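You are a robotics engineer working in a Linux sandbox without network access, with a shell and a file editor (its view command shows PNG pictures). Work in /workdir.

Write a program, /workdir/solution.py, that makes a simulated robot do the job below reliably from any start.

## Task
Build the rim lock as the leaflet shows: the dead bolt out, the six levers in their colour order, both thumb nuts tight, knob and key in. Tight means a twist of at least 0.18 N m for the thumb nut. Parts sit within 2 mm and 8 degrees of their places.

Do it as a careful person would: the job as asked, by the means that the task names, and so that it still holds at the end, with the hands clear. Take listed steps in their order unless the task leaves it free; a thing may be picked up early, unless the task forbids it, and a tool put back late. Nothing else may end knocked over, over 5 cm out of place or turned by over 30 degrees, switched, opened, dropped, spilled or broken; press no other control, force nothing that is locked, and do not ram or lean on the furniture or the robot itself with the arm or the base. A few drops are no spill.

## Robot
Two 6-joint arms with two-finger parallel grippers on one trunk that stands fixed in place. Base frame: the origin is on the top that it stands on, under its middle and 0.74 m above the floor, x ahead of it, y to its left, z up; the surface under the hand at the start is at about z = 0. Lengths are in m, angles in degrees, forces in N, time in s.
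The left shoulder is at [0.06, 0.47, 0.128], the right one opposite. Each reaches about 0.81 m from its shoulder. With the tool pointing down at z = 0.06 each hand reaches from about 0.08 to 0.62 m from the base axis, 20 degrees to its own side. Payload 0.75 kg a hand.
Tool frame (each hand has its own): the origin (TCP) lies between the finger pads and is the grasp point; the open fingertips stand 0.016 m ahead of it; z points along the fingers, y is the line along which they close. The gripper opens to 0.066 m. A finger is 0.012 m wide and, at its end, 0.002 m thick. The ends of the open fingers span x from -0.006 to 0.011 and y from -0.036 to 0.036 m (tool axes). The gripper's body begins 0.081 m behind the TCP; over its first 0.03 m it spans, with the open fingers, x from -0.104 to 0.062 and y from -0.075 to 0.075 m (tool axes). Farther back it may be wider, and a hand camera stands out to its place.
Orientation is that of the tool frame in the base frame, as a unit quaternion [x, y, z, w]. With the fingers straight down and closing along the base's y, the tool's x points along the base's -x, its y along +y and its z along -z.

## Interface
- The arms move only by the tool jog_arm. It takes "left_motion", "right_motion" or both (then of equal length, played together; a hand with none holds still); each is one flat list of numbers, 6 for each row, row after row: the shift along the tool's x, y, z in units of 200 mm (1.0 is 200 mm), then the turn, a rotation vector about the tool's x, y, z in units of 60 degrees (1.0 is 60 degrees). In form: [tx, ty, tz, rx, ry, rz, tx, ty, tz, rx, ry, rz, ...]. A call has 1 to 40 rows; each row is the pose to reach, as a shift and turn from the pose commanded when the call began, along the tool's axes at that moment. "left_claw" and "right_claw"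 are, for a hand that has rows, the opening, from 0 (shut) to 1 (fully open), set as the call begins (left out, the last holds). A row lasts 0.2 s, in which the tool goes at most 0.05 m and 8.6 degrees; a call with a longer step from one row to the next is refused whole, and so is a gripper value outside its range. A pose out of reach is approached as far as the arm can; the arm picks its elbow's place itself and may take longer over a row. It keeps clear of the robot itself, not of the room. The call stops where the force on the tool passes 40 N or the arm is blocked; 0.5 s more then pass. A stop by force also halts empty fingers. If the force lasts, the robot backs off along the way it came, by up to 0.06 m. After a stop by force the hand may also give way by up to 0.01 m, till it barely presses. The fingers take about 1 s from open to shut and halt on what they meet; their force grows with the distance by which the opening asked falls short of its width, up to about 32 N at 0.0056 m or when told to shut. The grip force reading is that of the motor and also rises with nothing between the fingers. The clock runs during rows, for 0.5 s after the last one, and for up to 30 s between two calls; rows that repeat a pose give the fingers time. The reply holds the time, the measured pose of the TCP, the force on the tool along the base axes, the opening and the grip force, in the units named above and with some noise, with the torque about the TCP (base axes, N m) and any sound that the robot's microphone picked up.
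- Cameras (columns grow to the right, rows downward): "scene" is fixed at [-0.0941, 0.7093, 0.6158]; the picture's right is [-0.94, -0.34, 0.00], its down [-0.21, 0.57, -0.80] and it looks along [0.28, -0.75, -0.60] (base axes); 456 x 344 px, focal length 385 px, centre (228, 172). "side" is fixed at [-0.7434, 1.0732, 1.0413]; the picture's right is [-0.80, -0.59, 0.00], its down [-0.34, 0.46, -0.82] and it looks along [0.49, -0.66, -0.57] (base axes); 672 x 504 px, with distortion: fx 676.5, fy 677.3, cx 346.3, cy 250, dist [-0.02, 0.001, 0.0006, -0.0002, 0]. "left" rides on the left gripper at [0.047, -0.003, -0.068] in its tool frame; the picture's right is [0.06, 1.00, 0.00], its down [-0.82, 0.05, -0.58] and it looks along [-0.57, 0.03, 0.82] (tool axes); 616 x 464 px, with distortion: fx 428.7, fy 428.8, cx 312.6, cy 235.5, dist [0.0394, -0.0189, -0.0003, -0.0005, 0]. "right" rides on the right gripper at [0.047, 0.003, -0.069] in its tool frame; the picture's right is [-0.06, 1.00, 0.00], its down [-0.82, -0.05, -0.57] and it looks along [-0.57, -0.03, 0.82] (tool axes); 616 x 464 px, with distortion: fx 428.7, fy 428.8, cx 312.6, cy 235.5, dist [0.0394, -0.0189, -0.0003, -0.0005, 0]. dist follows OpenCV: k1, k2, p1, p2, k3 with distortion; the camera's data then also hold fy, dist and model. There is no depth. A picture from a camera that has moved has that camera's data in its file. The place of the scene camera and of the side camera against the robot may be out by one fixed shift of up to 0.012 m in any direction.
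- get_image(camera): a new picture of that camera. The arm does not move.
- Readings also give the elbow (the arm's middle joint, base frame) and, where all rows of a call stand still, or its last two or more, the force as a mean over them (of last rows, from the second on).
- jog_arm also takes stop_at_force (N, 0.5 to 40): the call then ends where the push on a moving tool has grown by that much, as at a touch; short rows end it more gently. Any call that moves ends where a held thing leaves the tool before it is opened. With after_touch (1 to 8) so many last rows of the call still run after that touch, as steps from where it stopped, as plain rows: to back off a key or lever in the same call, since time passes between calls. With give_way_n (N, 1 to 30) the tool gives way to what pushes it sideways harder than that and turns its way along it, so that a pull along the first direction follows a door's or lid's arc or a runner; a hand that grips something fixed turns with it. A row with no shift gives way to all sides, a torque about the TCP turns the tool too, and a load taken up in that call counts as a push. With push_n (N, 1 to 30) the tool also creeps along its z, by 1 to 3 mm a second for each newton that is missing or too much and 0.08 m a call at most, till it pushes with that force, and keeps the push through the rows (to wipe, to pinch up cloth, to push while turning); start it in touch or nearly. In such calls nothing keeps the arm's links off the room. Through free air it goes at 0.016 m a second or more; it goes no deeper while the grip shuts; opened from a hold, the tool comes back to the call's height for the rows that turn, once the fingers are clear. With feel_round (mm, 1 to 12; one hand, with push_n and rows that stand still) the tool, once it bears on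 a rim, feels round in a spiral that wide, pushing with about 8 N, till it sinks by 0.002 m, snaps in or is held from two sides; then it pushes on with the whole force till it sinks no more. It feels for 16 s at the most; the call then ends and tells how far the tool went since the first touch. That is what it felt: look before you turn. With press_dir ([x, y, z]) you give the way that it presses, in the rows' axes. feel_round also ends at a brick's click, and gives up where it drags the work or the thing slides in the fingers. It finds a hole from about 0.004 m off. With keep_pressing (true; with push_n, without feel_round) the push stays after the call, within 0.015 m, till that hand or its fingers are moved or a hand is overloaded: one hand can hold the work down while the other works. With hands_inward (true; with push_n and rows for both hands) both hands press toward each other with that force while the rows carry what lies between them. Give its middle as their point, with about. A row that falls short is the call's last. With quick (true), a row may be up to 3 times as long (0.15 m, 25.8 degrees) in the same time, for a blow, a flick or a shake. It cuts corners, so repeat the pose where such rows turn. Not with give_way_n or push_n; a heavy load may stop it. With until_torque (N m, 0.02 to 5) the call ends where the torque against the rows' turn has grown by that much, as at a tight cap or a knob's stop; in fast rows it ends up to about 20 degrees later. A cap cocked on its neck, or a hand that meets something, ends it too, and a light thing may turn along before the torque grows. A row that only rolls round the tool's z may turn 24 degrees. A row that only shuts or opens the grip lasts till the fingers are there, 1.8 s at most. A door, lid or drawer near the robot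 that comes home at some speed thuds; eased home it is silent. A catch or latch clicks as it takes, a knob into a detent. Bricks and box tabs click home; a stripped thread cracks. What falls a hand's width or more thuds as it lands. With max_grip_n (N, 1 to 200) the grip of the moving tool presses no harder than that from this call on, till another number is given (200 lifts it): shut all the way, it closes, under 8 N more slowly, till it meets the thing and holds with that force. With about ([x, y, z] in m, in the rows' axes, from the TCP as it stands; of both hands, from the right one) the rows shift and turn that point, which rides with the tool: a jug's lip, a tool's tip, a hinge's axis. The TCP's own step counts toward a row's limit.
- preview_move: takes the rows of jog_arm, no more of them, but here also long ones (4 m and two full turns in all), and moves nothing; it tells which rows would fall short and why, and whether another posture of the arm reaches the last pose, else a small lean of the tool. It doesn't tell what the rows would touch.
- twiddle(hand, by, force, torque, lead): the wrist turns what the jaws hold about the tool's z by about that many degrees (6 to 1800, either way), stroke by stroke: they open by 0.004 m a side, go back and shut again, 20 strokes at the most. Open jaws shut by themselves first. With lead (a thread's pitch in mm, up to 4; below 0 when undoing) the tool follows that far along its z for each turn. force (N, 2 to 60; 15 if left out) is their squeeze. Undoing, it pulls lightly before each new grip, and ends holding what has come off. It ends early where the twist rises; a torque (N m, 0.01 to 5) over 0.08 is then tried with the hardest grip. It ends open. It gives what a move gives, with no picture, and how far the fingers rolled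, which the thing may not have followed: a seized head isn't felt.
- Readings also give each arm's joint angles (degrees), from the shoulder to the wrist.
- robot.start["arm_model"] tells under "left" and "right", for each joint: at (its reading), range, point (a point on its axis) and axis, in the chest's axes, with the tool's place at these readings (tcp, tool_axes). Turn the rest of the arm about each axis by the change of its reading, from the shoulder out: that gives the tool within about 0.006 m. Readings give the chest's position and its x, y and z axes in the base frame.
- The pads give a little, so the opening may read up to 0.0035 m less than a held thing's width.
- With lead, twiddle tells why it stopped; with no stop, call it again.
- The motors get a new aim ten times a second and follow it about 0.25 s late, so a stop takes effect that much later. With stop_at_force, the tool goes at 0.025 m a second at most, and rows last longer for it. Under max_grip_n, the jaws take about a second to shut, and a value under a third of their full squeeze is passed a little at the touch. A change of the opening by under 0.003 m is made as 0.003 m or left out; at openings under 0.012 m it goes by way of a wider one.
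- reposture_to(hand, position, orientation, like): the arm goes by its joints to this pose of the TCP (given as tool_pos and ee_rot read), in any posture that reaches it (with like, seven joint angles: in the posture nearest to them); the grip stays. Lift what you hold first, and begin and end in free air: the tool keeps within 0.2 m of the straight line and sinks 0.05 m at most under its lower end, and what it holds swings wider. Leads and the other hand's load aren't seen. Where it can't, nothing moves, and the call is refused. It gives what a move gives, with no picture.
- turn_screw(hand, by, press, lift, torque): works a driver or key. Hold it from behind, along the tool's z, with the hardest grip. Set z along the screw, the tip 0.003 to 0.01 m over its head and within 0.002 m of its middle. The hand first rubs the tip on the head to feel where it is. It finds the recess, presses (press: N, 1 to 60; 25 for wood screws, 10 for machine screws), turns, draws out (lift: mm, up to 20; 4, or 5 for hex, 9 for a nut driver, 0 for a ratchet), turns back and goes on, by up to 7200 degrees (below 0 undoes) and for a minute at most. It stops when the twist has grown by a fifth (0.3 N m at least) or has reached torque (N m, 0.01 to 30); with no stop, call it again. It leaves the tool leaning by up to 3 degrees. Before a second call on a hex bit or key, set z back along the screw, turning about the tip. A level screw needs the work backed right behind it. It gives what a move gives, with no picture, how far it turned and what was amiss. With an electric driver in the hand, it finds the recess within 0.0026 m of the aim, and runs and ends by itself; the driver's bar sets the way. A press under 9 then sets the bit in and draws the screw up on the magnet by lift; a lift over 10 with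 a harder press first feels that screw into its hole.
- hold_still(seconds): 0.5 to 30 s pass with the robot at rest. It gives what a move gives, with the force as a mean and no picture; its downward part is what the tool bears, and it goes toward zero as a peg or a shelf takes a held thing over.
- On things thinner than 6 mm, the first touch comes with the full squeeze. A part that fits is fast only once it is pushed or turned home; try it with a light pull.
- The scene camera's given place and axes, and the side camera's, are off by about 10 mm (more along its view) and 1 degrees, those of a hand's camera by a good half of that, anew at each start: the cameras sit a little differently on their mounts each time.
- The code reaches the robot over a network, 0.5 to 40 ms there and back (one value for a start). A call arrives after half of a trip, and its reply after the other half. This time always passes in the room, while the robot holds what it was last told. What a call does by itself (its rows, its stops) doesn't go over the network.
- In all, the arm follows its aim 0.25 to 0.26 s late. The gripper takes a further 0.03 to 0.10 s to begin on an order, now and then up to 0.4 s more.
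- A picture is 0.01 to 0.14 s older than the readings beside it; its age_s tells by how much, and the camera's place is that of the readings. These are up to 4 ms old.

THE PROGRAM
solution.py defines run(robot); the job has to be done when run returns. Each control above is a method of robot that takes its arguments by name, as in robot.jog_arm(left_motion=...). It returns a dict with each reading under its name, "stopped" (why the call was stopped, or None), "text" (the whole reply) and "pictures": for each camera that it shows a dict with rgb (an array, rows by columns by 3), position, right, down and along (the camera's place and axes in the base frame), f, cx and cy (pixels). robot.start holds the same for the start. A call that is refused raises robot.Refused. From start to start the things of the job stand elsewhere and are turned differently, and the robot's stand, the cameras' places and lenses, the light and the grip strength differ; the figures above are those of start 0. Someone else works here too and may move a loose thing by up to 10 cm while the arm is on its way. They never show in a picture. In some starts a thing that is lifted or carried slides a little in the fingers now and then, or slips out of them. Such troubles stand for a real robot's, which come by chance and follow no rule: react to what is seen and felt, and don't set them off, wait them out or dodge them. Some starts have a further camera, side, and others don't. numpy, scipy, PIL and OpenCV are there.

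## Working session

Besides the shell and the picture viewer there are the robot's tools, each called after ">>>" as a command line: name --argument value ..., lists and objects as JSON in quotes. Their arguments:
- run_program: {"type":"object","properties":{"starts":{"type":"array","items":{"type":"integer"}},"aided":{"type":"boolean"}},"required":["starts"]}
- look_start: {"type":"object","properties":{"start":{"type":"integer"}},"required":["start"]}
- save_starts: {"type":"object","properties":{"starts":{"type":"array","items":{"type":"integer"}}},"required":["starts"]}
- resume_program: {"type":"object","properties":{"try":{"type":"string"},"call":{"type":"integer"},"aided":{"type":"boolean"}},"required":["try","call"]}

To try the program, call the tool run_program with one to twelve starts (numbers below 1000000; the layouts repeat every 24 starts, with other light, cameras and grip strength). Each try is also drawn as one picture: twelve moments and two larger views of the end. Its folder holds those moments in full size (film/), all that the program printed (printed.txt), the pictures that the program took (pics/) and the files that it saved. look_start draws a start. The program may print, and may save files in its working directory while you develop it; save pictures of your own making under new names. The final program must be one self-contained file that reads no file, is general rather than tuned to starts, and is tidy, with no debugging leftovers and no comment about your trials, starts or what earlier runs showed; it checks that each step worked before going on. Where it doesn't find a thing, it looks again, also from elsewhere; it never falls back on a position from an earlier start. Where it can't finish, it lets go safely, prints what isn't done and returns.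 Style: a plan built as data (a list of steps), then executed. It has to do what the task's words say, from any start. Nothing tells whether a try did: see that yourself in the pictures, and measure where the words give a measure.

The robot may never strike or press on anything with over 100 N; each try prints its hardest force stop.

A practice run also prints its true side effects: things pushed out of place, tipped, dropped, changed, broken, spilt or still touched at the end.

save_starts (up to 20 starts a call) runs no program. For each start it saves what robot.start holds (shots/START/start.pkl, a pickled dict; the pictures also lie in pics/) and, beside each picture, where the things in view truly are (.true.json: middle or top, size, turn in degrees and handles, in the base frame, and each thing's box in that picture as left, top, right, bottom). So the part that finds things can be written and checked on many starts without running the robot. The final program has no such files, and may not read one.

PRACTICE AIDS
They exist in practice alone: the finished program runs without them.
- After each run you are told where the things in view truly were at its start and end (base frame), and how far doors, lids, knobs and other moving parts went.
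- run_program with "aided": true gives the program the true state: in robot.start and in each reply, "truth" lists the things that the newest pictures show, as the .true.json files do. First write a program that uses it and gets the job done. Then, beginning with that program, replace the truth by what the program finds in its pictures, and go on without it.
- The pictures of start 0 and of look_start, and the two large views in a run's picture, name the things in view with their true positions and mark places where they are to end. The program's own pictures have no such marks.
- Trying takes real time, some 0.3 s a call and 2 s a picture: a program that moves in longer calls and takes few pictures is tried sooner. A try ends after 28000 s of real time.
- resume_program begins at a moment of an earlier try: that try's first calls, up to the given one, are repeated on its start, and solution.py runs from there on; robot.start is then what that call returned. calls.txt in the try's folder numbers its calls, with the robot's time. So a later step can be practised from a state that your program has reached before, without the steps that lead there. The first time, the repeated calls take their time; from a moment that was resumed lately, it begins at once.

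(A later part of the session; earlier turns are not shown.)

```bash
cd /workdir && cat src/50_arm.py src/52_view.py src/55_calib.py
```

```text
# ---------------------------------------------------------------- arms

class Snag(Exception):
    """Something went wrong that another go may mend."""


FULL_OPENING = 66.0
JOINT_SCATTER = 0.15  # of the place where a joint comes to rest
STICKY = np.array([1, 1, 1, 0, 0, 1], bool)  # joints whose friction holds them while others move
JOINT_SETS = [np.flatnonzero((a, b, c, 1, 1, d)) for a, b, c, d in itertools.product((0, 1), repeat=4)]


class Arm:
    """Drives one arm in a closed loop on its readings.  Its poses are true ones, as far as they are calibrated."""

    def __init__(self, rig, side):
        self.rig, self.side = rig, side
        self.offsets = np.zeros(15)  # shift of the shoulder, zeros of the joints, step from the tool to the hand
        self.fix = np.eye(4)  # what the last picture adds to that
        # A joint stands while its aim leads it by less than a dead band: the band's middle and half width.
        self.band = np.array([(0, 0.27), (-1.0, 0.72), (-0.45, 0.42), (0, 0.1), (0, 0.15), (0, 0.4)])
        self.band_cov = np.array([spread(*s) for s in ((.1, .1), (.5, .2), (.3, .12), (.05, .03), (.1, .05), (.1, .1))])
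        self.q = self.aim = self.width = self.force = None
        self.camera = self.camera_cov = None  # the camera in the hand, as its pictures of the fingers have it
        self.held = self.in_hand = None

    def read(self, reply):
        q = np.array(reply[self.side + "_joint angles"])[[0, 1, 3, 4, 5, 6]] * JOINT_SIGN[self.side]
        tool = pose(Rotation.from_quat(reply[self.side + "_ee_rot"]).as_matrix(),
                    np.array(reply[self.side + "_tool_pos"]) * 1000)
        frames, weights = links(self.side, q), np.repeat([1 / 0.1, 1 / 0.06], 3)
        rates = joint_rates(frames, frames[-1]) * weights[:, None]
        miss = to_step(inv(frames[-1]) @ tool) * weights
        self.q = q + np.linalg.solve(rates.T @ rates + np.eye(6) / 0.03 ** 2, rates.T @ miss)
        self.width = reply[self.side + "_grip_width"] * 1000
        self.force = np.array(reply[self.side + "_contact_force"])

    def chain(self, q):
        """The true frames of the links and of the hand, for a reading."""
        frames = [at(*self.offsets[:3]) @ f for f in links(self.side, q + self.offsets[3:9])]
        return frames[:6] + [frames[6] @ from_step(self.offsets[9:])]

    @property
    def hand(self):
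        return self.fix @ self.chain(self.q)[-1]

    def joints_for(self, hand):
        tool = at(*-self.offsets[:3]) @ inv(self.fix) @ hand @ inv(from_step(self.offsets[9:]))
        q = joint_angles(self.side, tool)
        return None if q is None else q - self.offsets[3:9]

    def take_aim(self):
        """Makes the robot's own aim a known one, with the arm staying where it is."""
        self.aim = self.q + self.band[:, 0]
        tool = tool_pose(self.side, self.aim)
        self.rig.call("reposture_to", hand=self.side, position=(tool[:3, 3] / 1000).tolist(),
                      orientation=Rotation.from_matrix(tool[:3, :3]).as_quat().tolist())
        self.doubt_sag(0.15)

    def play(self, aims, opening=None, **options):
        """Sends aims for the joints, one row each."""
        back = inv(tool_pose(self.side, self.aim))
        rows = [to_step(back @ tool_pose(self.side, aim)) / np.repeat([200, 60], 3) for aim in aims]
        options[self.side + "_motion"] = np.ravel(rows).tolist()
        if opening is not None:
            options[self.side + "_claw"] = float(np.clip(opening / FULL_OPENING, 0, 1))
        reply = self.rig.call("jog_arm", **options)
        self.aim = aims[-1]
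        if reply["stopped"]:
            self.take_aim()
            raise Snag("the arm was stopped: " + str(reply["stopped"]))

    def check_arrival(self):
        if np.abs(self.aim - self.band[:, 0] - self.q).max() > 4:
            self.take_aim()
            raise Snag("the arm fell short of its aim")

    def doubt_sag(self, amount):
        self.band_cov[:, 0, 0] += (amount * np.array([0.3, 1, 0.7, 0.2, 0.5, 0.2])) ** 2

    def ways(self, change):
        return np.where(STICKY, np.sign(change), np.clip(change / 0.5, -1, 1))

    def aim_for(self, q, change):
        return q + self.band[:, 0] + self.ways(change) * self.band[:, 1]

    def learn_band(self, change, moved):
        """Takes in how far the aim leads each joint that went freely, or that should have gone and did not."""
        self.doubt_sag(0.03 + 0.01 * np.abs(moved[1:3]).sum())
        for j, way in enumerate(self.ways(change)):
            h = np.array([1, way])
            surprise = self.aim[j] - self.q[j] - h @ self.band[j]
            if not STICKY[j] or moved[j] * way > 0.08 or surprise * way > 0:
                gain = self.band_cov[j] @ h / (h @ self.band_cov[j] @ h + JOINT_SCATTER ** 2)
                self.band[j] += gain * np.clip(surprise, -0.8, 0.8)
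                self.band_cov[j] -= np.outer(gain, h @ self.band_cov[j])

    def follow(self, path, pace=1.0, free=True, taut=False, **options):
        """Moves through joint postures; if taut, the joints first take up their slack, so that they start together."""
        aims, before, last = [self.aim], self.q, self.q
        for q in path:
            change = np.where(np.abs(q - last) > 0.05, q - last, 0)
            if taut and q is path[0]:
                aims.append(self.aim_for(last, change))
            begin, end, last = aims[-1], self.aim_for(q, change), q
            coarse = [tool_pose(self.side, a) for a in np.linspace(begin, end, 7)]
            steps = np.array([to_step(inv(a) @ b) for a, b in zip(coarse, coarse[1:])])
            rows = 6 * np.linalg.norm(steps.reshape(-1, 2, 3), axis=2).max(axis=0) / (45, 8) / pace
            aims += list(np.linspace(begin, end, int(np.ceil(rows.max() + 1e-6)) + 1)[1:])
        if len(aims) == 2 and np.abs(aims[1] - aims[0]).max() < 0.4:
            # the motors ignore so small a change, so slacken the shoulder's aim on the way
            aims.insert(1, aims[1] + [0, -0.4 if change[1] >= 0 else 0.4, 0, 0, 0, 0])
        aims += [aims[-1]] * (1 if len(aims) < 5 else 2)
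        for k in range(1, len(aims), 20):
            self.play(aims[k:k + 20], **options)
        if free:
            self.learn_band(change, self.q - before)

    def glide(self, goal, pace=0.25, **options):
        """Moves the hand along a straight line."""
        path = [self.joints_for(hand) for hand in line(self.hand, goal)]
        if min(map(joint_room, path)) < 0:
            raise Snag("a straight move leads out of reach")
        self.follow(path, pace, taut=True, **options)

    def work_fingers(self, opening):
        """Opens or shuts the fingers while no joint is on the point of moving."""
        rest = self.q + self.band[:, 0]
        self.play([rest] * 3)
        self.play([rest] * 5, opening)

    def stir(self, tip, reach):
        """Wriggles a frame on the hand with the wrist, by up to reach in x, y and heading, while the arm bears on."""
        frames = self.chain(self.q)
        rates = joint_rates(frames, frames[-1] @ tip)[[0, 1, 5], 3:]
        turns = np.linspace(0, 1, 17)[1:]
        moves = np.sin(np.pi * turns) ** 0.7 * np.array([np.cos(17 * turns), np.sin(17 * turns), np.sin(11 * turns)])
        wrist = np.linalg.lstsq(rates, moves * np.array(reach)[:, None], rcond=0.02)[0].T
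        self.play([self.aim + np.r_[0, 0, 0, offset] for offset in wrist] + [self.aim])

    def miss(self, goal, tip):
        """The step that is left for a frame on the hand, in the goal's axes."""
        return -to_step(inv(goal) @ self.hand @ tip)

    def posture_near(self, goal, tip, allowed):
        """A posture that takes a frame on the hand to a goal close by, with few joints: each adds its scatter."""
        frames = self.chain(self.q)
        rates = joint_rates(frames, frames[-1] @ tip) / np.array(allowed)[:, None]
        miss, options = self.miss(goal, tip) / allowed, []
        for chosen in JOINT_SETS:
            a, q = rates[:, chosen], self.q.copy()
            step = np.linalg.solve(a.T @ a + 0.05 * np.eye(len(chosen)), a.T @ miss)
            q[chosen] += step
            options.append((np.sum((a @ step - miss) ** 2) + np.sum((a * JOINT_SCATTER) ** 2), q))
        return min(options, key=lambda option: option[0])[1]

    def nudge(self, goal, tip, allowed, **options):
        self.follow([self.posture_near(goal, tip, allowed)], pace=0.15, **options)

    def settle(self, goal, tip, allowed, goes=8):
        """Nudges until the frame on the hand is as near the goal as allowed; tells whether it is."""
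        for _ in range(goes):
            if np.all(np.abs(self.miss(goal, tip)) <= allowed):
                return True
            self.nudge(goal, tip, allowed)
        return bool(np.all(np.abs(self.miss(goal, tip)) <= allowed))


# ---------------------------------------------------------------- views

class View(Picture):
    """A picture from a hand's camera, with the posture in which it was taken."""

    def __init__(self, shot, arm):
        super().__init__(shot)
        self.arm, self.q, self.fix, self.width = arm, arm.q, arm.fix, round(arm.width, 1)

    @property
    def camera(self):
        return self.fix @ self.arm.chain(self.q)[-1] @ self.arm.camera

    def blockers(self, things, margin=-0.1):
        """The fingers and the things, as far as they are in this picture."""
        found, back = [(fingers_bulk(self.width), inv(self.arm.camera), 1.5)], inv(self.camera)
        for thing in things:
            pixels = self.project(apply(back @ thing.place, thing.shape.hull))
            if np.all(pixels.max(axis=0) > 0) and np.all(pixels.min(axis=0) < self.size):
                found.append((thing.shape, back @ thing.place, margin))
        return found

    def ground(self, pixels, height=0.0):
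        """Where the rays through the pixels meet a level plane."""
        camera = self.camera
        rays = self.rays(pixels) @ camera[:3, :3].T
        return camera[:3, 3] + rays * ((height - camera[2, 3]) / np.minimum(rays[..., 2:], -0.05))

    def locate(self, shape, guess, cov, blockers):
        """The best fit of a shape near a guessed place in the room; its place is given in the camera."""
        prior = inv(self.camera) @ guess
        doubt = np.sqrt(cov.diagonal()[:3].max()) * self.focal[0] / max(np.linalg.norm(prior[:3, 3]), 60)
        starts = [prior]
        if doubt > 2:
            starts += [place for _, place in self.slide(shape, prior, 2 * int(min(1.5 * doubt, 30)), blockers, 3)]
        fits = [self.fit(shape, start, cov, blockers, 6 if doubt < 12 else 12, prior) for start in starts]

        def merit(fit):
            away = to_step(inv(prior) @ fit.place)
            return fit.score - 0.002 * away @ np.linalg.solve(cov, away)
        return max(fits, key=merit)

    def observe(self, shape, guess, cov, blockers):
        """The place of a shape and its covariance once this picture is taken in, and the fit behind them."""
        fit = self.locate(shape, guess, cov, blockers)
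        eye = inv(fit.place)[:3, 3] - shape.hull.mean(axis=0)
        # a slight error in a shape's size makes a large one in its distance
        ray = np.r_[eye, 0, 0, 0] * 0.12 / np.linalg.norm(np.ptp(shape.hull, axis=0))
        damping = np.linalg.inv(np.eye(6) + fit.info @ np.outer(ray, ray))
        pull = fit.pull + fit.info @ to_step(inv(guess) @ self.camera @ fit.place)
        cov = np.linalg.inv(np.linalg.inv(cov) + damping @ fit.info)
        return guess @ from_step(cov @ damping @ pull), cov, fit

    def shows(self, shape, place, blockers):
        """How much of the near side of a shape at this place is in sight."""
        place = inv(self.camera) @ place
        if np.linalg.norm(place[:3, 3]) > SIGHT:
            return 0.0
        index, along = shape.seen_from(inv(place)[:3, 3], most=120)
        return self.clear(apply(place, shape.points(index, along)), blockers).sum() / max(len(index), 1)

    def tint(self, points):
        """Redness, blueness and brightness, as logarithms, of what shows within the outline of points in the room."""
        outline = cv2.convexHull(self.project(apply(inv(self.camera), points)).clip(-1e4, 1e4).astype(np.int32))
        mask = cv2.fillConvexPoly(np.zeros(self.rgb.shape[:2], np.uint8), outline, 1) > 0
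        r, g, b = np.log(self.rgb[mask] + 6).T if mask.any() else np.zeros((3, 1))
        return np.median([r - g, b - g, g], axis=1)

    def spots(self, things, supports):
        """Where edges that no known thing explains run in several directions, as (strength, pixel)."""
        pixels = np.stack(np.meshgrid(*(np.arange(1.5, n, 4) for n in self.size)), axis=-1)
        seen = apply(inv(self.camera), self.ground(pixels, 3.0)).reshape(-1, 3)
        free = self.clear(seen, self.blockers([t for t in things if t not in supports], 2.5))
        free = (free & (np.linalg.norm(seen, axis=1) < SIGHT)).reshape(pixels.shape[:2]).astype(np.uint8)
        free = cv2.resize(cv2.erode(free, None), self.size, interpolation=cv2.INTER_NEAREST)
        for thing in supports:
            for ends in apply(inv(self.camera) @ thing.place, thing.shape.edges[:, :2]):
                if ends[:, 2].min() > 20:
                    cv2.line(free, *self.project(ends).astype(int).tolist(), 0, 6)
        xx, xy, yy = (np.sum(self.slopes[i] * self.slopes[j], axis=2) for i, j in ((0, 0), (0, 1), (1, 1)))
        tensor = np.dstack([xx, xy, yy]) * (free / (xx + yy + (6 * self.faint) ** 2))[..., None]
        found = []
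        for sigma in (7, 18):
            xx, xy, yy = cv2.split(cv2.GaussianBlur(tensor, (0, 0), sigma))
            lesser = sigma * (xx + yy - np.hypot(xx - yy, 2 * xy))
            peaks = np.argwhere((lesser > 0.7) & (lesser >= cv2.dilate(lesser, np.ones((3 * sigma,) * 2))))
            found += [(lesser[y, x], np.array([x, y], float)) for y, x in peaks]
        found.sort(key=lambda spot: -spot[0])
        return [spot for k, spot in enumerate(found) if all(np.linalg.norm(spot[1] - other) > 18 for _, other in found[:k])]

    def share(self, shape, fit):
        """How much of the shape's near side this picture shows."""
        return fit.count / max(len(shape.seen_from(inv(fit.place)[:3, 3])[0]), 1)

    def hunt(self, shape, places, reach, cell, cov, things, tries=4):
        """The best fit of a shape that lies like one of the places, anywhere within reach of them."""
        centre = np.mean([apply(place, shape.hull).mean(axis=0) for place in places], axis=0)
        size = np.linalg.norm(np.ptp(shape.hull, axis=0)) / 2
        chart, blockers = Chart([self], centre, reach + 1.2 * size, cell, things), self.blockers(things)
        matches = chart.sweep(shape, places, reach, keep=1)[:tries]
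        pixels = 3 * cell * self.focal[0] / np.linalg.norm(centre - chart.eye)
        fits = [self.fit(shape, inv(self.camera) @ place, cov, blockers, max(6, 2 * pixels)) for _, place in matches]
        return max(fits, key=lambda fit: fit.score * min(1, self.share(shape, fit) / 0.6))


# ---------------------------------------------------------------- calibration

ARM_SPREAD = np.array([0.3, 0.3, 1.0, 1.0, 1.0, 1.0, 3.0, 3.0, 3.0, 0.7, 0.4, 0.6, 0.3, 0.3, 0.3])
ARM_SLACK = spread(0.3, 0.3, 0.3, 0.08, 0.08, 0.08)  # what the arm's model leaves unexplained, in the hand's axes


def with_slack(info, thing_in_hand):
    """What a fit says about the arm's model, given that the model is not exact."""
    a = carry(inv(thing_in_hand))
    return info @ np.linalg.inv(np.eye(6) + a @ ARM_SLACK @ a.T @ info)


def calibrate(arms, fixtures, sightings):
    """Fits the arms' offsets and the places of the fixtures, which stand level, to all sightings of them."""
    column = {arm: 15 * k for k, arm in enumerate(arms)}
    column.update({thing: 15 * len(arms) + 3 * k for k, thing in enumerate(fixtures)})
    stiff = np.r_[np.tile(ARM_SPREAD ** -2, len(arms)), np.full(3 * len(fixtures), 1e-5)]
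    for _ in range(8):
        normal = np.diag(stiff)
        pull = -stiff * np.r_[np.ravel([arm.offsets for arm in arms]), np.zeros(3 * len(fixtures))]
        for arm, q, thing, in_hand, info in sightings:
            frames, back = arm.chain(q), inv(thing.place)
            miss = to_step(back @ frames[-1] @ in_hand)
            rates = np.zeros((6, len(stiff)))
            rates[:, column[arm]:column[arm] + 15] = np.c_[carry(back)[:, :3], joint_rates(frames, thing.place),
                                                           carry(back @ frames[-1])]
            rates[[0, 1, 5], column[thing] + np.arange(3)] = -1
            weighed = rates.T @ info / np.sqrt(1 + miss @ info @ miss / 15)
            normal, pull = normal + weighed @ rates, pull - weighed @ miss
        step = np.linalg.solve(normal, pull)
        for arm in arms:
            arm.offsets = arm.offsets + step[column[arm]:column[arm] + 15]
        for thing in fixtures:
            x, y, angle = step[column[thing]:column[thing] + 3]
            thing.place = thing.place @ at(x, y, 0) @ rz(angle)
        if np.abs(step).max() < 0.03:
            break
```

```bash
cd /workdir && cat src/60_rig.py src/65_kinds.py
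```

```text
# ---------------------------------------------------------------- the robot in its room

CRUISE, HIGH_CRUISE = 78, 170  # the hand and its load travel above these: over all parts, and before the survey
PARK = {"left": at(200, 340, 230) @ DOWN, "right": at(200, -340, 230) @ DOWN}


class Thing:
    def __init__(self, name, shape, place=None):
        self.name, self.shape, self.place = name, shape, place


class Rig:
    """Both arms with their cameras, what stands round them, and the ways between."""

    def __init__(self, robot):
        self.robot = robot
        self.arms = [Arm(self, side) for side in SHOULDER]
        self.things = [Thing("stand", stand_bulk(), np.eye(4))]
        self.cruise = HIGH_CRUISE
        for arm in self.arms:
            arm.read(robot.start)

    def call(self, name, **arguments):
        try:
            reply = getattr(self.robot, name)(**arguments)
        except self.robot.Refused as refusal:
            raise Snag(f"{name} was refused: {refusal}")
        for arm in self.arms:
            arm.read(reply)
        return reply

    def picture(self, arm):
        return View(self.robot.get_image(camera=arm.side)["pictures"][arm.side], arm)

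    def find_camera(self, arm, view):
        """Learns from the fingers in a picture where the camera sits in the hand."""
        shape = fingers_shape(view.width)
        if arm.camera_cov is None:
            arm.camera = inv(tool_pose(arm.side, view.q)) @ view.given
            starts = [place for depth in range(-16, 17, 4)
                      for _, place in view.slide(shape, at(0, 0, depth) @ inv(arm.camera), 70)]
            fits = [view.fit(shape, start, spread(3, 3, 3, .5, .5, .5), reach=8) for start in starts]
            fit, cov = max(fits, key=lambda fit: fit.score), spread(5, 5, 5, .5, .5, .5)
        else:
            cov = arm.camera_cov + spread(.1, .1, .1, .02, .02, .02)
            fit = view.fit(shape, inv(arm.camera), cov, reach=3)
        if fit.score > 0.5:
            arm.camera, arm.camera_cov = inv(fit.place), np.linalg.inv(np.linalg.inv(cov) + fit.info)

    def standing(self, *without):
        """The things whose places are known and that no hand holds."""
        without += tuple(arm.held for arm in self.arms)
        return [thing for thing in self.things if thing.place is not None and thing not in without]

    def room(self, arm, *without):
        """All that this arm must keep clear of, as one shape; the other hand counts as parked."""
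        shape = Shape()
        for thing in self.standing(*without):
            shape.add(thing.shape, thing.place, edges=False)
        return shape.add(hand_bulk(FULL_OPENING), PARK[self.other(arm).side], edges=False)

    def other(self, arm):
        return self.arms[arm is self.arms[0]]

    def route(self, arm, start, goal, room, load):
        """Postures that lead up, across and down from one pose of the hand to another; None if there is no way."""
        def lowest(hand):
            return apply(hand, load.hull)[:, 2].min()

        step = to_step(inv(start) @ goal)
        near = np.linalg.norm((goal - start)[:2, 3]) < 40 and np.linalg.norm(step[3:]) < 25
        floor = min(lowest(start), lowest(goal))
        for level in (floor if near else max(floor, self.cruise)) + np.array([0, 15, 35, 65, 100, 150]):
            over = [raised(end, max(0, level - lowest(end))) for end in (start, goal)]
            up, down = line(start, over[0]), [over[1]] + line(over[1], goal)
            postures = [arm.joints_for(hand) for hand in up + down]
            if min(map(joint_room, postures)) < 1:
                continue
            a, b = postures[len(up) - 1:len(up) + 1]
            count = int(np.abs((b - a) * [2, 2, 2, 1, 1, 0.6]).max() / 5) + 2
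            across = [arm.fix @ arm.chain(q)[-1] for q in np.linspace(a, b, count)]
            if (all(room.gap(load, hand) > 7 and lowest(hand) > level - 12 for hand in across)
                    and all(room.gap(load, hand) > min(0, room.gap(load, start)) - 1 for hand in up[:-1] + down[1:-1])):
                return postures
        return None

    def way(self, arm, goal, opening=None):
        """A free route from where the hand is, by way of open ground if need be; None if there is none."""
        load = Shape().add(hand_bulk(round(max(arm.width, opening or 0))))
        if arm.held:
            load.add(arm.held.shape, arm.in_hand, edges=False)
        room, middle = self.room(arm), at(220, SHOULDER[arm.side][1] / 3, 220) @ DOWN
        for stops in ([], [PARK[arm.side]], [middle]):
            stops = [arm.hand, *stops, goal]
            legs = [self.route(arm, a, b, room, load) for a, b in zip(stops, stops[1:])]
            if None not in legs:
                return sum(legs, [])
        return None

    def travel(self, arm, goal, opening=None):
        if goal is not PARK[arm.side]:
            self.park(self.other(arm))
        arm.fix = np.eye(4)
        path = self.way(arm, goal, opening)
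        if path is None:
            raise Snag("there is no free way for the " + arm.side + " hand")
        arm.follow(path, opening=opening)
        arm.check_arrival()

    def park(self, arm):
        if np.linalg.norm((arm.hand - PARK[arm.side])[:3, 3]) > 40:
            self.travel(arm, PARK[arm.side])

    def look(self, point, distance, arms=None, azimuths=range(0, 360, 30), pitches=(-10, 15), unlike=()):
        """Takes a picture of a point from a free pose, if it can from a direction unlike those of earlier views."""
        point, options = np.array(point, float), []
        for arm in arms or self.arms:
            room, load = self.room(arm), hand_bulk(FULL_OPENING)
            for azimuth, pitch, extra in itertools.product(azimuths, pitches, (0, 30, 70, 120)):
                hand = rz(azimuth) @ ry(pitch) @ rx(180)
                ray = (hand @ arm.camera)[:3, :3] @ unit(np.array([0, -0.17, 1]))
                eye = point - ray * (distance + extra)
                hand = at(*(eye - (hand @ arm.camera)[:3, 3])) @ hand
                q = arm.joints_for(hand)
                if joint_room(q) > 6 and q[2] > 25:
                    alike = max([ray @ unit(point - view.camera[:3, 3]) for view in unlike], default=0)
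                    cost = np.abs(q - arm.q).max() / 200 + extra / 60 + 8 * max(0, alike - 0.6) + abs(q[2] - 100) / 100
                    options.append((cost, arm, hand, eye, room, load))
        for _, arm, hand, eye, room, load in sorted(options, key=lambda option: option[0]):
            hidden = room.hides(eye, point[None] + 25 * unit(eye - point))[0]
            if not hidden and room.gap(load, hand) > 12 and self.way(arm, hand, FULL_OPENING):
                self.travel(arm, hand, None if arm.held else FULL_OPENING)
                return self.picture(arm)
        return None


# ---------------------------------------------------------------- the kinds of parts

class Grip:
    """Where the hand is in a part's axes, how wide the part is there, and how little that is liked."""

    def __init__(self, place, width, cost):
        self.place, self.width, self.cost = place, width, cost


def grips(point, width, depth, azimuths, pitches=(0,), pad=PAD_MIDDLE, cost=0.0):
    """Grips on a point of a part that lies this far behind the fingertips."""
    return [Grip(at(*point) @ rz(azimuth) @ ry(pitch) @ rx(180) @ at(-pad, 0, depth - FINGER_TIP), width, cost)
            for azimuth in azimuths for pitch in pitches]


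def spins(step):
    return [rz(angle) for angle in range(0, 360, step)]


class Rest:
    """A way for a part to lie, at any heading: by itself, or leaning on something."""

    def __init__(self, tilt=0, rolls=(0,), period=360, leaning=False):
        self.turns = [rz(yaw) @ rx(tilt) @ rz(roll) for roll in rolls for yaw in range(0, period, 15)]
        self.leaning = leaning


class Kind:
    """A shape with its grips, the turns that leave it as it is, the ways it may lie, and a patch of its colour."""

    def __init__(self, shape, grips, tint, twins=(np.eye(4),), rests=(Rest(),), patch=None):
        self.shape, self.tint, self.twins, self.rests = shape, np.array(tint), twins, rests
        self.grips = [grip for grip in grips if shape.gap(hand_bulk(grip.width + 2), grip.place) > 0]
        self.patch = shape.corners[0] if patch is None else patch
        self.size = np.linalg.norm(np.ptp(shape.hull, axis=0))


class Part(Thing):
    def __init__(self, name, kind):
        super().__init__(name, kind.shape)
        self.kind, self.cov, self.fitted = kind, None, False


LEVER_TINTS = {"red": (0.95, -0.1, -0.35), "white": (0.05, -0.05, 0.55), "blue": (-0.35, 0.55, 0),
               "black": (0.05, 0, -0.5), "green": (-0.75, -0.5, 0.15), "purple": (0.45, 0.55, -0.15)}
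ROUND = range(0, 360, 15)
ANY_PITCH = range(-180, 180, 12)


def kinds():
    patch = np.c_[rectangle(10, 19, -8, 8), np.full(4, LEVER_THICKNESS)]
    lever = lever_shape(), grips((49, 0, 1.25), 24, 2.5, (0, 180)) + grips((14, 0, 1.25), 24, 2.5, (0, 180), cost=1)
    flip = at(0, 0, 8.5) @ rx(180)
    return {
        **{colour + " lever": Kind(*lever, tint, patch=patch) for colour, tint in LEVER_TINTS.items()},
        "dead bolt": Kind(dead_bolt_shape(), grips((29, 0, 14.5), 21.4, 3, (0, 180)), (0, 0, 0)),
        "key bush": Kind(ring_shape(6.96, 2.3, 0, 8.5), grips((0, 0, 5), 13.9, 2.5, [0], ANY_PITCH), (0.7, -0.6, -0.3),
                         spins(15) + [spin @ flip for spin in spins(15)],
                         [Rest(period=1), Rest(90, period=180), Rest(50, leaning=True)]),
        "packing washer": Kind(ring_shape(8, 3.34, 0, 2.5), grips((0, 0, 1.25), 16, 2, [0]), (0, 0, 0), spins(15), [Rest(period=1)]),
        "latch": Kind(latch_shape(), grips((18, 0, 15.5), 26, 2.5, (0, 180)), (0.2, -1, 0)),
        "latch spring": Kind(spring_shape(), grips((0, 0, 0), 9, 2, [0]), (0, 0, 0), spins(180), [Rest(period=180)]),
        "follower": Kind(follower_shape(), grips((0, 0, 18), 16.5, 3, ROUND, ANY_PITCH), (-0.05, 0.05, 0),
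                         rests=[Rest(), Rest(180), Rest(90, [4]), Rest(90, [176]), Rest(120, [90]),
                                Rest(90, (45, 90, 135), leaning=True), Rest(60, (0, 90, 180), leaning=True)]),
        "cover": Kind(cover_shape(), grips((*FOLLOWER_HOLE, 9), 28, 3.5, (0, 180)), (0, 0, 0)),
        "thumb nut": Kind(nut_shape(), grips((0, 0, 8), 24.9, 3, [0], ANY_PITCH, pad=0), (0.2, -1, 0), spins(15),
                          [Rest(period=1), Rest(180, period=1), Rest(90)] + [Rest(a, leaning=True) for a in (30, 60, 120, 150)]),
        "key": Kind(key_shape(), grips((0, 0, 48), 4.1, 5, (90, -90), (0, 15)), (0, 0, 0)),
        "knob": Kind(knob_shape(), grips((0, 0, 58), 39.8, 4, ROUND, range(-36, 60, 12)), (0, 0, -1), spins(90),
                     [Rest(period=90), Rest(73, (0, 45)), Rest(60, leaning=True), Rest(85, leaning=True)]),
    }
```

```bash
cd /workdir && cat src/70_bench.py src/75_planner.py
```

```text
# ---------------------------------------------------------------- the bench

SURVEY = [((170, 20), 90, -12, 310), ((170, 0), 0, 5, 290), ((170, 0), 190, 0, 300), ((340, 130), 150, -10, 320),
          ((370, 380), 120, -20, 330), ((260, 330), 160, -20, 330), ((220, 230), 80, -15, 320),
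          ((40, 150), 30, -20, 330), ((70, 290), -20, -22, 330)]  # left hand: aim, azimuth, pitch, distance
CASE_VIEWS = [(90, 10, 220), (150, 0, 230), (130, -25, 200), (60, -20, 190), (30, -10, 230), (-30, 0, 250)]
LEVER_HOMES = [at(x, y, 8) for x in (19.9, -77.8) for y in (57.8, 0, -57.8)]
HOMES = {"dead bolt": at(-35.1, -56, 8), "latch": at(-34.2, 0, 8), "key": at(-5.2, 62, 0),
         "packing washer": at(61.8, 62, 8), "latch spring": at(71, -56, 4.5)}
AT_HOME = spread(1.5, 1.5, 0.5, 0.4, 0.4, 2)
Match = collections.namedtuple("Match", "kind place cov merit evidence")


def level(place, height):
    return at(*place[:2, 3], height) @ rz(heading(place))


class Bench:
    """Finds out where things are, and keeps the arms calibrated against those that are fixed."""

    def __init__(self, rig, names):
        self.rig, self.sightings, self.grey = rig, [], {}
        table = kinds()
        self.parts = [Part(name, table[name]) for name in names]
        self.case, self.easel = Thing("case", case_shape()), Thing("leaflet", leaflet_shape())
        self.boards = [Thing("parts board", parts_board_shape()), Thing("lever board", board_shape(218.7, 178.9)),
                       Thing("cover block", board_shape(150, 110)), Thing("peg strip", strip_shape())]
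        rig.things += [self.case, self.easel, *self.boards, *self.parts]

    def named(self, name):
        return [part for part in self.parts if part.name.endswith(name)]

    def survey(self):
        rig = self.rig
        for arm in rig.arms:
            rig.find_camera(arm, View(rig.robot.start["pictures"][arm.side], arm))
            arm.take_aim()
        views = self.sweep_room()
        for view in views:
            rig.find_camera(view.arm, view)
        self.find_case(views)
        self.find_fixtures(views)
        rig.cruise = CRUISE + 25
        for arm in rig.arms[::-1]:
            side = np.sign(SHOULDER[arm.side][1])
            for azimuth, pitch, distance in CASE_VIEWS:
                view = rig.look(self.case.place[:3, 3] - [0, 0, 12], distance, [arm], [azimuth * side], [pitch])
                if view:
                    self.sight(view, self.case, self.case.shape, spread(3, 3, 3, 1, 1, 1))
                    views.append(view)
        self.house(views)
        self.search([part for part in self.parts if part.place is None], views)
        rig.cruise = CRUISE

    def sweep_room(self):
        views = []
        for arm in self.rig.arms:
            side = np.sign(SHOULDER[arm.side][1])
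            views += [self.rig.look((x, y * side, 0), distance, [arm], [azimuth * side], [pitch])
                      for (x, y), azimuth, pitch, distance in SURVEY]
        return [view for view in views if view]

    def take_in(self, view, thing, fit, weight=1.0):
        in_hand = view.arm.camera @ fit.place
        self.sightings.append((view.arm, view.q, thing, in_hand, weight * with_slack(fit.info, in_hand)))
        calibrate(self.rig.arms, list({sighting[2]: 0 for sighting in self.sightings}), self.sightings)

    def sight(self, view, thing, shape, cov, weight=1.0):
        blockers = view.blockers(self.rig.standing(thing, *self.parts))
        if view.shows(shape, thing.place, blockers) > 0.3:
            fit = view.locate(shape, thing.place, cov, blockers)
            if fit.score > 0.45:
                self.take_in(view, thing, fit, weight)

    def find_case(self, views):
        shape = self.case.shape
        for view in views:
            if view.arm in self.grey:
                self.sight(view, self.case, shape, spread(8, 8, 8, 3, 3, 3))
                continue
            middle = view.ground(view.centre - [0, 70], CASE_HEIGHT)
            fit = view.hunt(shape, [at(*middle) @ spin for spin in spins(6)], 100, 2.5, spread(10, 10, 10, 4, 4, 4),
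                            self.rig.standing(self.case))
            if fit.score > 0.45 and view.share(shape, fit) > 0.5:
                self.grey[view.arm] = view.tint(apply(view.camera @ fit.place @ at(0, 0, FLOOR),
                                                      np.c_[rectangle(-40, 40, -25, 25), np.zeros(4)]))
                if self.case.place is None:
                    self.case.place = level(view.camera @ fit.place, CASE_HEIGHT)
                self.take_in(view, self.case, fit)
        if len(self.grey) < 2:
            raise Snag("the case was not seen by both hands")

    def find_board(self, chart, views, board, homes):
        """Finds a board by its outline, and tells which way round it lies by the parts that it carries."""
        load, places = Shape(), []
        for part, home in homes:
            load.add(part.shape, home)
        laden = Shape().add(board.shape).add(load)
        for _, place in chart.sweep(board.shape, [at(*chart.centre) @ spin for spin in spins(3)], 400, keep=1):
            if len(places) < 4 and all(np.linalg.norm((place - other)[:2, 3]) > 15 for other in places):
                places += [place, place @ rz(180)]

        def merit(place):
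            near = [(view, view.blockers(self.rig.standing(*self.parts))) for view in views]
            fits = [view.fit(laden, inv(view.camera) @ place, spread(3, 3, 2, .5, .5, 2), blockers, 9)
                    for view, blockers in near if view.shows(board.shape, place, blockers) > 0.3]
            return sum(fit.score * fit.count for fit in fits) / (1 + sum(fit.count for fit in fits))
        place = max(places, key=merit)
        if merit(place) < 0.3:
            raise Snag(f"the {board.name} was not found")
        board.place = place
        for view in views:
            # a board's edges are blunt, and say less than the parts on it
            self.sight(view, board, board.shape, spread(3, 3, 1, .3, .3, 1.5), weight=0.01)
            if homes:
                self.sight(view, board, load, spread(3, 3, 2, .5, .5, 1.5), weight=0.5)

    def find_fixtures(self, views):
        """The boards, and the leaflet, which faces the case."""
        chart = Chart(views, (180, 0, BOARD_HEIGHT), 520, 3, self.rig.standing(), bold=3)
        for board, homes in self.homes(self.named("lever")):
            self.find_board(chart, views, board, homes)
        behind = level(self.case.place @ at(0, 250, 0), 0)
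        chart = Chart(views, behind[:3, 3], 400, 3, self.rig.standing(), bold=3)
        self.easel.place = chart.sweep(leaflet_shape(10), [behind @ rz(a) for a in np.arange(-30, 30, 1.5)], 160)[0][1]

    def homes(self, levers):
        return zip(self.boards, [[(self.named(name)[0], home) for name, home in HOMES.items()],
                                 list(zip(levers, LEVER_HOMES)), [(self.named("cover")[0], at(0, 0, 10))], []])

    def house(self, views):
        """Puts down the parts that have a home as lying there; each is looked at again before it is taken."""
        for board, homes in self.homes(self.by_colour(views, self.named("lever"))):
            for part, home in homes:
                part.place, part.cov = board.place @ home, AT_HOME

    def tint(self, views, kind, place):
        """The colour of a part's patch against that of the case, in each view that shows it."""
        patch = apply(place, kind.patch)
        return [view.tint(patch) - self.grey[view.arm] for view in views
                if view.clear(apply(inv(view.camera), patch), view.blockers([])).mean() > 0.7]

    def by_colour(self, views, levers):
        """The levers in the order of their homes."""
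        tints = np.array([np.mean(self.tint(views, levers[0].kind, self.boards[1].place @ home) or [np.zeros(3)], axis=0)
                          for home in LEVER_HOMES])
        return min(itertools.permutations(levers),
                   key=lambda order: np.sum((tints - [lever.kind.tint for lever in order]) ** 2))

    def support(self, point):
        """The height of what a part rests on at this point."""
        inside = [np.abs(apply(inv(board.place), point)[:2]) < board.shape.hull[:, :2].max(axis=0) for board in self.boards]
        return BOARD_HEIGHT * np.all(inside, axis=1).any()

    def likeness(self, views, kind, place):
        """How well the colour at a place fits a kind, from 0 to 1."""
        misses = [(tint - kind.tint) / (0.15, 0.3, 0.9) for tint in self.tint(views, kind, place)]
        return max([1 / (1 + 0.1 * (miss @ miss) ** 2) for miss in misses], default=0.5)

    def guess(self, view, pixel, kind, rest, known):
        """The best fit of a kind that lies in a given way at a spot in a view."""
        places = []
        for turned in rest.turns:
            middle = apply(turned, kind.patch).mean(axis=0)
            height = middle[2] - apply(turned, kind.shape.hull)[:, 2].min()
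            point = view.ground(pixel, height + self.support(view.ground(pixel, height + BOARD_HEIGHT)))
            places.append(at(*(point - middle)) @ turned)
        cell = max(1.3 * np.linalg.norm(point - view.camera[:3, 3]) / view.focal[0], kind.size / 70)
        return view.hunt(kind.shape, places, 8 + 0.35 * kind.size, cell, spread(3, 3, 3, 6, 6, 6), known, tries=2)

    def confirm(self, views, kind, place, rest, known):
        """Refines a guess in all views that show it."""
        middle = at(*kind.patch.mean(axis=0))
        axes = carry(middle) @ carry(pose(inv(place), (0, 0, 0)))
        cov = axes @ spread(5, 5, 5, *[10 if rest.leaning else 3] * 2, 10) @ axes.T
        sights = [(view, view.blockers(known)) for view in views]
        sights = [(view, blockers) for view, blockers in sights if view.shows(kind.shape, place, blockers) > 0.5]
        for _ in range(2):
            rows, cov = [(0.2, 0.3, 0)], cov + spread(1, 1, 1, 1, 1, 3)
            for view, blockers in sights:
                *belief, fit = view.observe(kind.shape, place, cov + spread(.4, .4, .4, .2, .2, .2), blockers)
                rows.append(((330 / np.linalg.norm(fit.place[:3, 3])) ** 3, fit.score, fit.evidence))
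                if fit.score > 0.35:
                    place, cov = belief
        weights, scores, evidence = np.array(rows).T
        hull = apply(place, kind.shape.hull)
        low = hull[hull[:, 2].argmin()]
        afloat = min(abs(low[2] - height) for height in (0, self.support(low), self.support(hull.mean(axis=0))))
        likely = self.likeness(views, kind, place) / (1 + (afloat / (12 if rest.leaning else 8)) ** 2)
        merit = likely * (weights @ scores) / weights.sum()
        return Match(kind, place, cov, merit, likely * (weights @ evidence) * (0.8 if rest.leaning else 1))

    def identify(self, views, view, pixel, kind, known):
        """The best match for a kind at a spot in one of the views, or None."""
        fits = [(self.guess(view, pixel, kind, rest, known), rest) for rest in kind.rests]
        fits = [(fit, rest) for fit, rest in fits if fit.score * self.likeness([view], kind, view.camera @ fit.place) > 0.2]
        views, best = sorted(views, key=lambda other: other is not view), max([fit.evidence for fit, _ in fits], default=0)
        matches = [self.confirm(views, kind, view.camera @ fit.place, rest, known)
                   for fit, rest in fits if fit.evidence > 0.6 * best]
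        return max(matches, key=lambda match: match.evidence, default=None)

    def search(self, parts, views):
        """Finds these parts among the spots that nothing known explains; those that are not found lose their places."""
        known, matches = self.rig.standing(*parts), []
        spots = [(*spot, view) for view in views for spot in view.spots(known, self.boards)]
        for _, pixel, view in sorted(spots, key=lambda spot: -spot[0])[:30]:
            sure = [part for part, match in self.assign(parts, matches).items() if match.merit > 0.55]
            if view.clear(apply(inv(view.camera), view.ground(pixel[None])), view.blockers(sure, 8))[0]:
                kinds_left = {part.kind: 0 for part in parts if part not in sure}
                matches += filter(None, [self.identify(views, view, pixel, kind, known + sure) for kind in kinds_left])
        return self.assign(parts, matches)

    @staticmethod
    def assign(parts, matches):
        """Gives the parts the best matches that do not overlap."""
        placed = {}
        for part in parts:
            part.place = None
        for match in sorted(matches, key=lambda match: -match.merit):
            wanted = [part for part in parts if part.kind is match.kind and part.place is None]
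            free = all(part.shape.gap(match.kind.shape, inv(part.place) @ match.place) > -3 for part in placed)
            if match.merit > 0.33 and wanted and free:
                wanted[0].place, wanted[0].cov, placed[wanted[0]] = match.place, match.cov, match
        return placed
# ---------------------------------------------------------------- choosing grips

HOVER = 35  # from so far back the hand looks at what it is about to take
Reach = collections.namedtuple("Reach", "cost place opening drop")  # place: of the part, turned to suit the grip
Move = collections.namedtuple("Move", "cost arm grip take leave")


def posture_cost(arm, hand):
    """How awkward a pose of the hand is; None if the arm cannot work there."""
    tilt = 180 - lean(hand)
    q = arm.joints_for(hand) if tilt < 58 else None
    if joint_room(q) < 4 or joint_room(arm.joints_for(raised(hand, 45))) < 2:
        return None
    return (tilt / 30) ** 2 + max(0, 1 - joint_room(q) / 25) + (max(0, 70 - q[2]) / 30) ** 2 + abs(q[5]) / 400


class Planner:
    """Chooses the arm and the grip with which a part can be both taken where it is and left at one of some places."""

    def __init__(self, rig, part):
        self.rig, self.part = rig, part
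        self.rooms = {arm: rig.room(arm, part) for arm in rig.arms}

    def ranked(self, arm, grip, places):
        costs = [(posture_cost(arm, place @ grip.place), extra, place) for extra, place in places]
        return sorted([(cost + extra, place) for cost, extra, place in costs if cost is not None], key=lambda c: c[0])

    def best(self, arm, grip, ranked, margins, drops):
        """The cheapest of the ranked places at which the hand, opened by one of the margins, has room."""
        room, best = self.rooms[arm], None
        for cost, place in ranked:
            for (k, margin), drop in itertools.product(enumerate(margins), drops):
                opening, hand = min(FULL_OPENING, grip.width + 2 * margin), raised(place, drop) @ grip.place
                least = cost + 0.4 * k + 0.25 * drop
                if best and least >= best.cost:
                    continue
                gap = room.gap(hand_bulk(opening), hand)
                total = least + 0.5 * max(0, 3 - gap)
                ways = raised(hand, 15), raised(hand, 40), hand @ at(0, 0, -HOVER)
                if gap > 0.6 and (not best or total < best.cost) and all(room.gap(hand_bulk(opening), h) > 0.6 for h in ways):
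                    best = Reach(total, place, opening, drop)
        return best

    def leave(self, arm, grip, ranked, most_drop):
        return self.best(arm, grip, ranked, (3, 2), [drop for drop in (0, 1.5, 3, 5, 7, 9) if drop <= most_drop])

    def plan(self, targets, most_drop):
        """The best Move to one of the targets, given as (cost, place); None if there is none."""
        sources, options, best = [(0, self.part.place @ twin) for twin in self.part.kind.twins], [], None
        for arm, grip in itertools.product(self.rig.arms, self.part.kind.grips):
            takes = self.ranked(arm, grip, sources)
            leaves = takes and self.ranked(arm, grip, targets)
            if leaves:
                options.append((grip.cost + takes[0][0] + leaves[0][0], arm, grip, takes, leaves))
        for least, arm, grip, takes, leaves in sorted(options, key=lambda option: option[0]):
            if best and least >= best.cost:
                break
            take = self.best(arm, grip, takes, (7, 4.5, 2.5), [0])
            leave = take and self.leave(arm, grip, leaves, most_drop)
            if leave and (not best or grip.cost + take.cost + leave.cost < best.cost):
                best = Move(grip.cost + take.cost + leave.cost, arm, grip, take, leave)
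        return best
```

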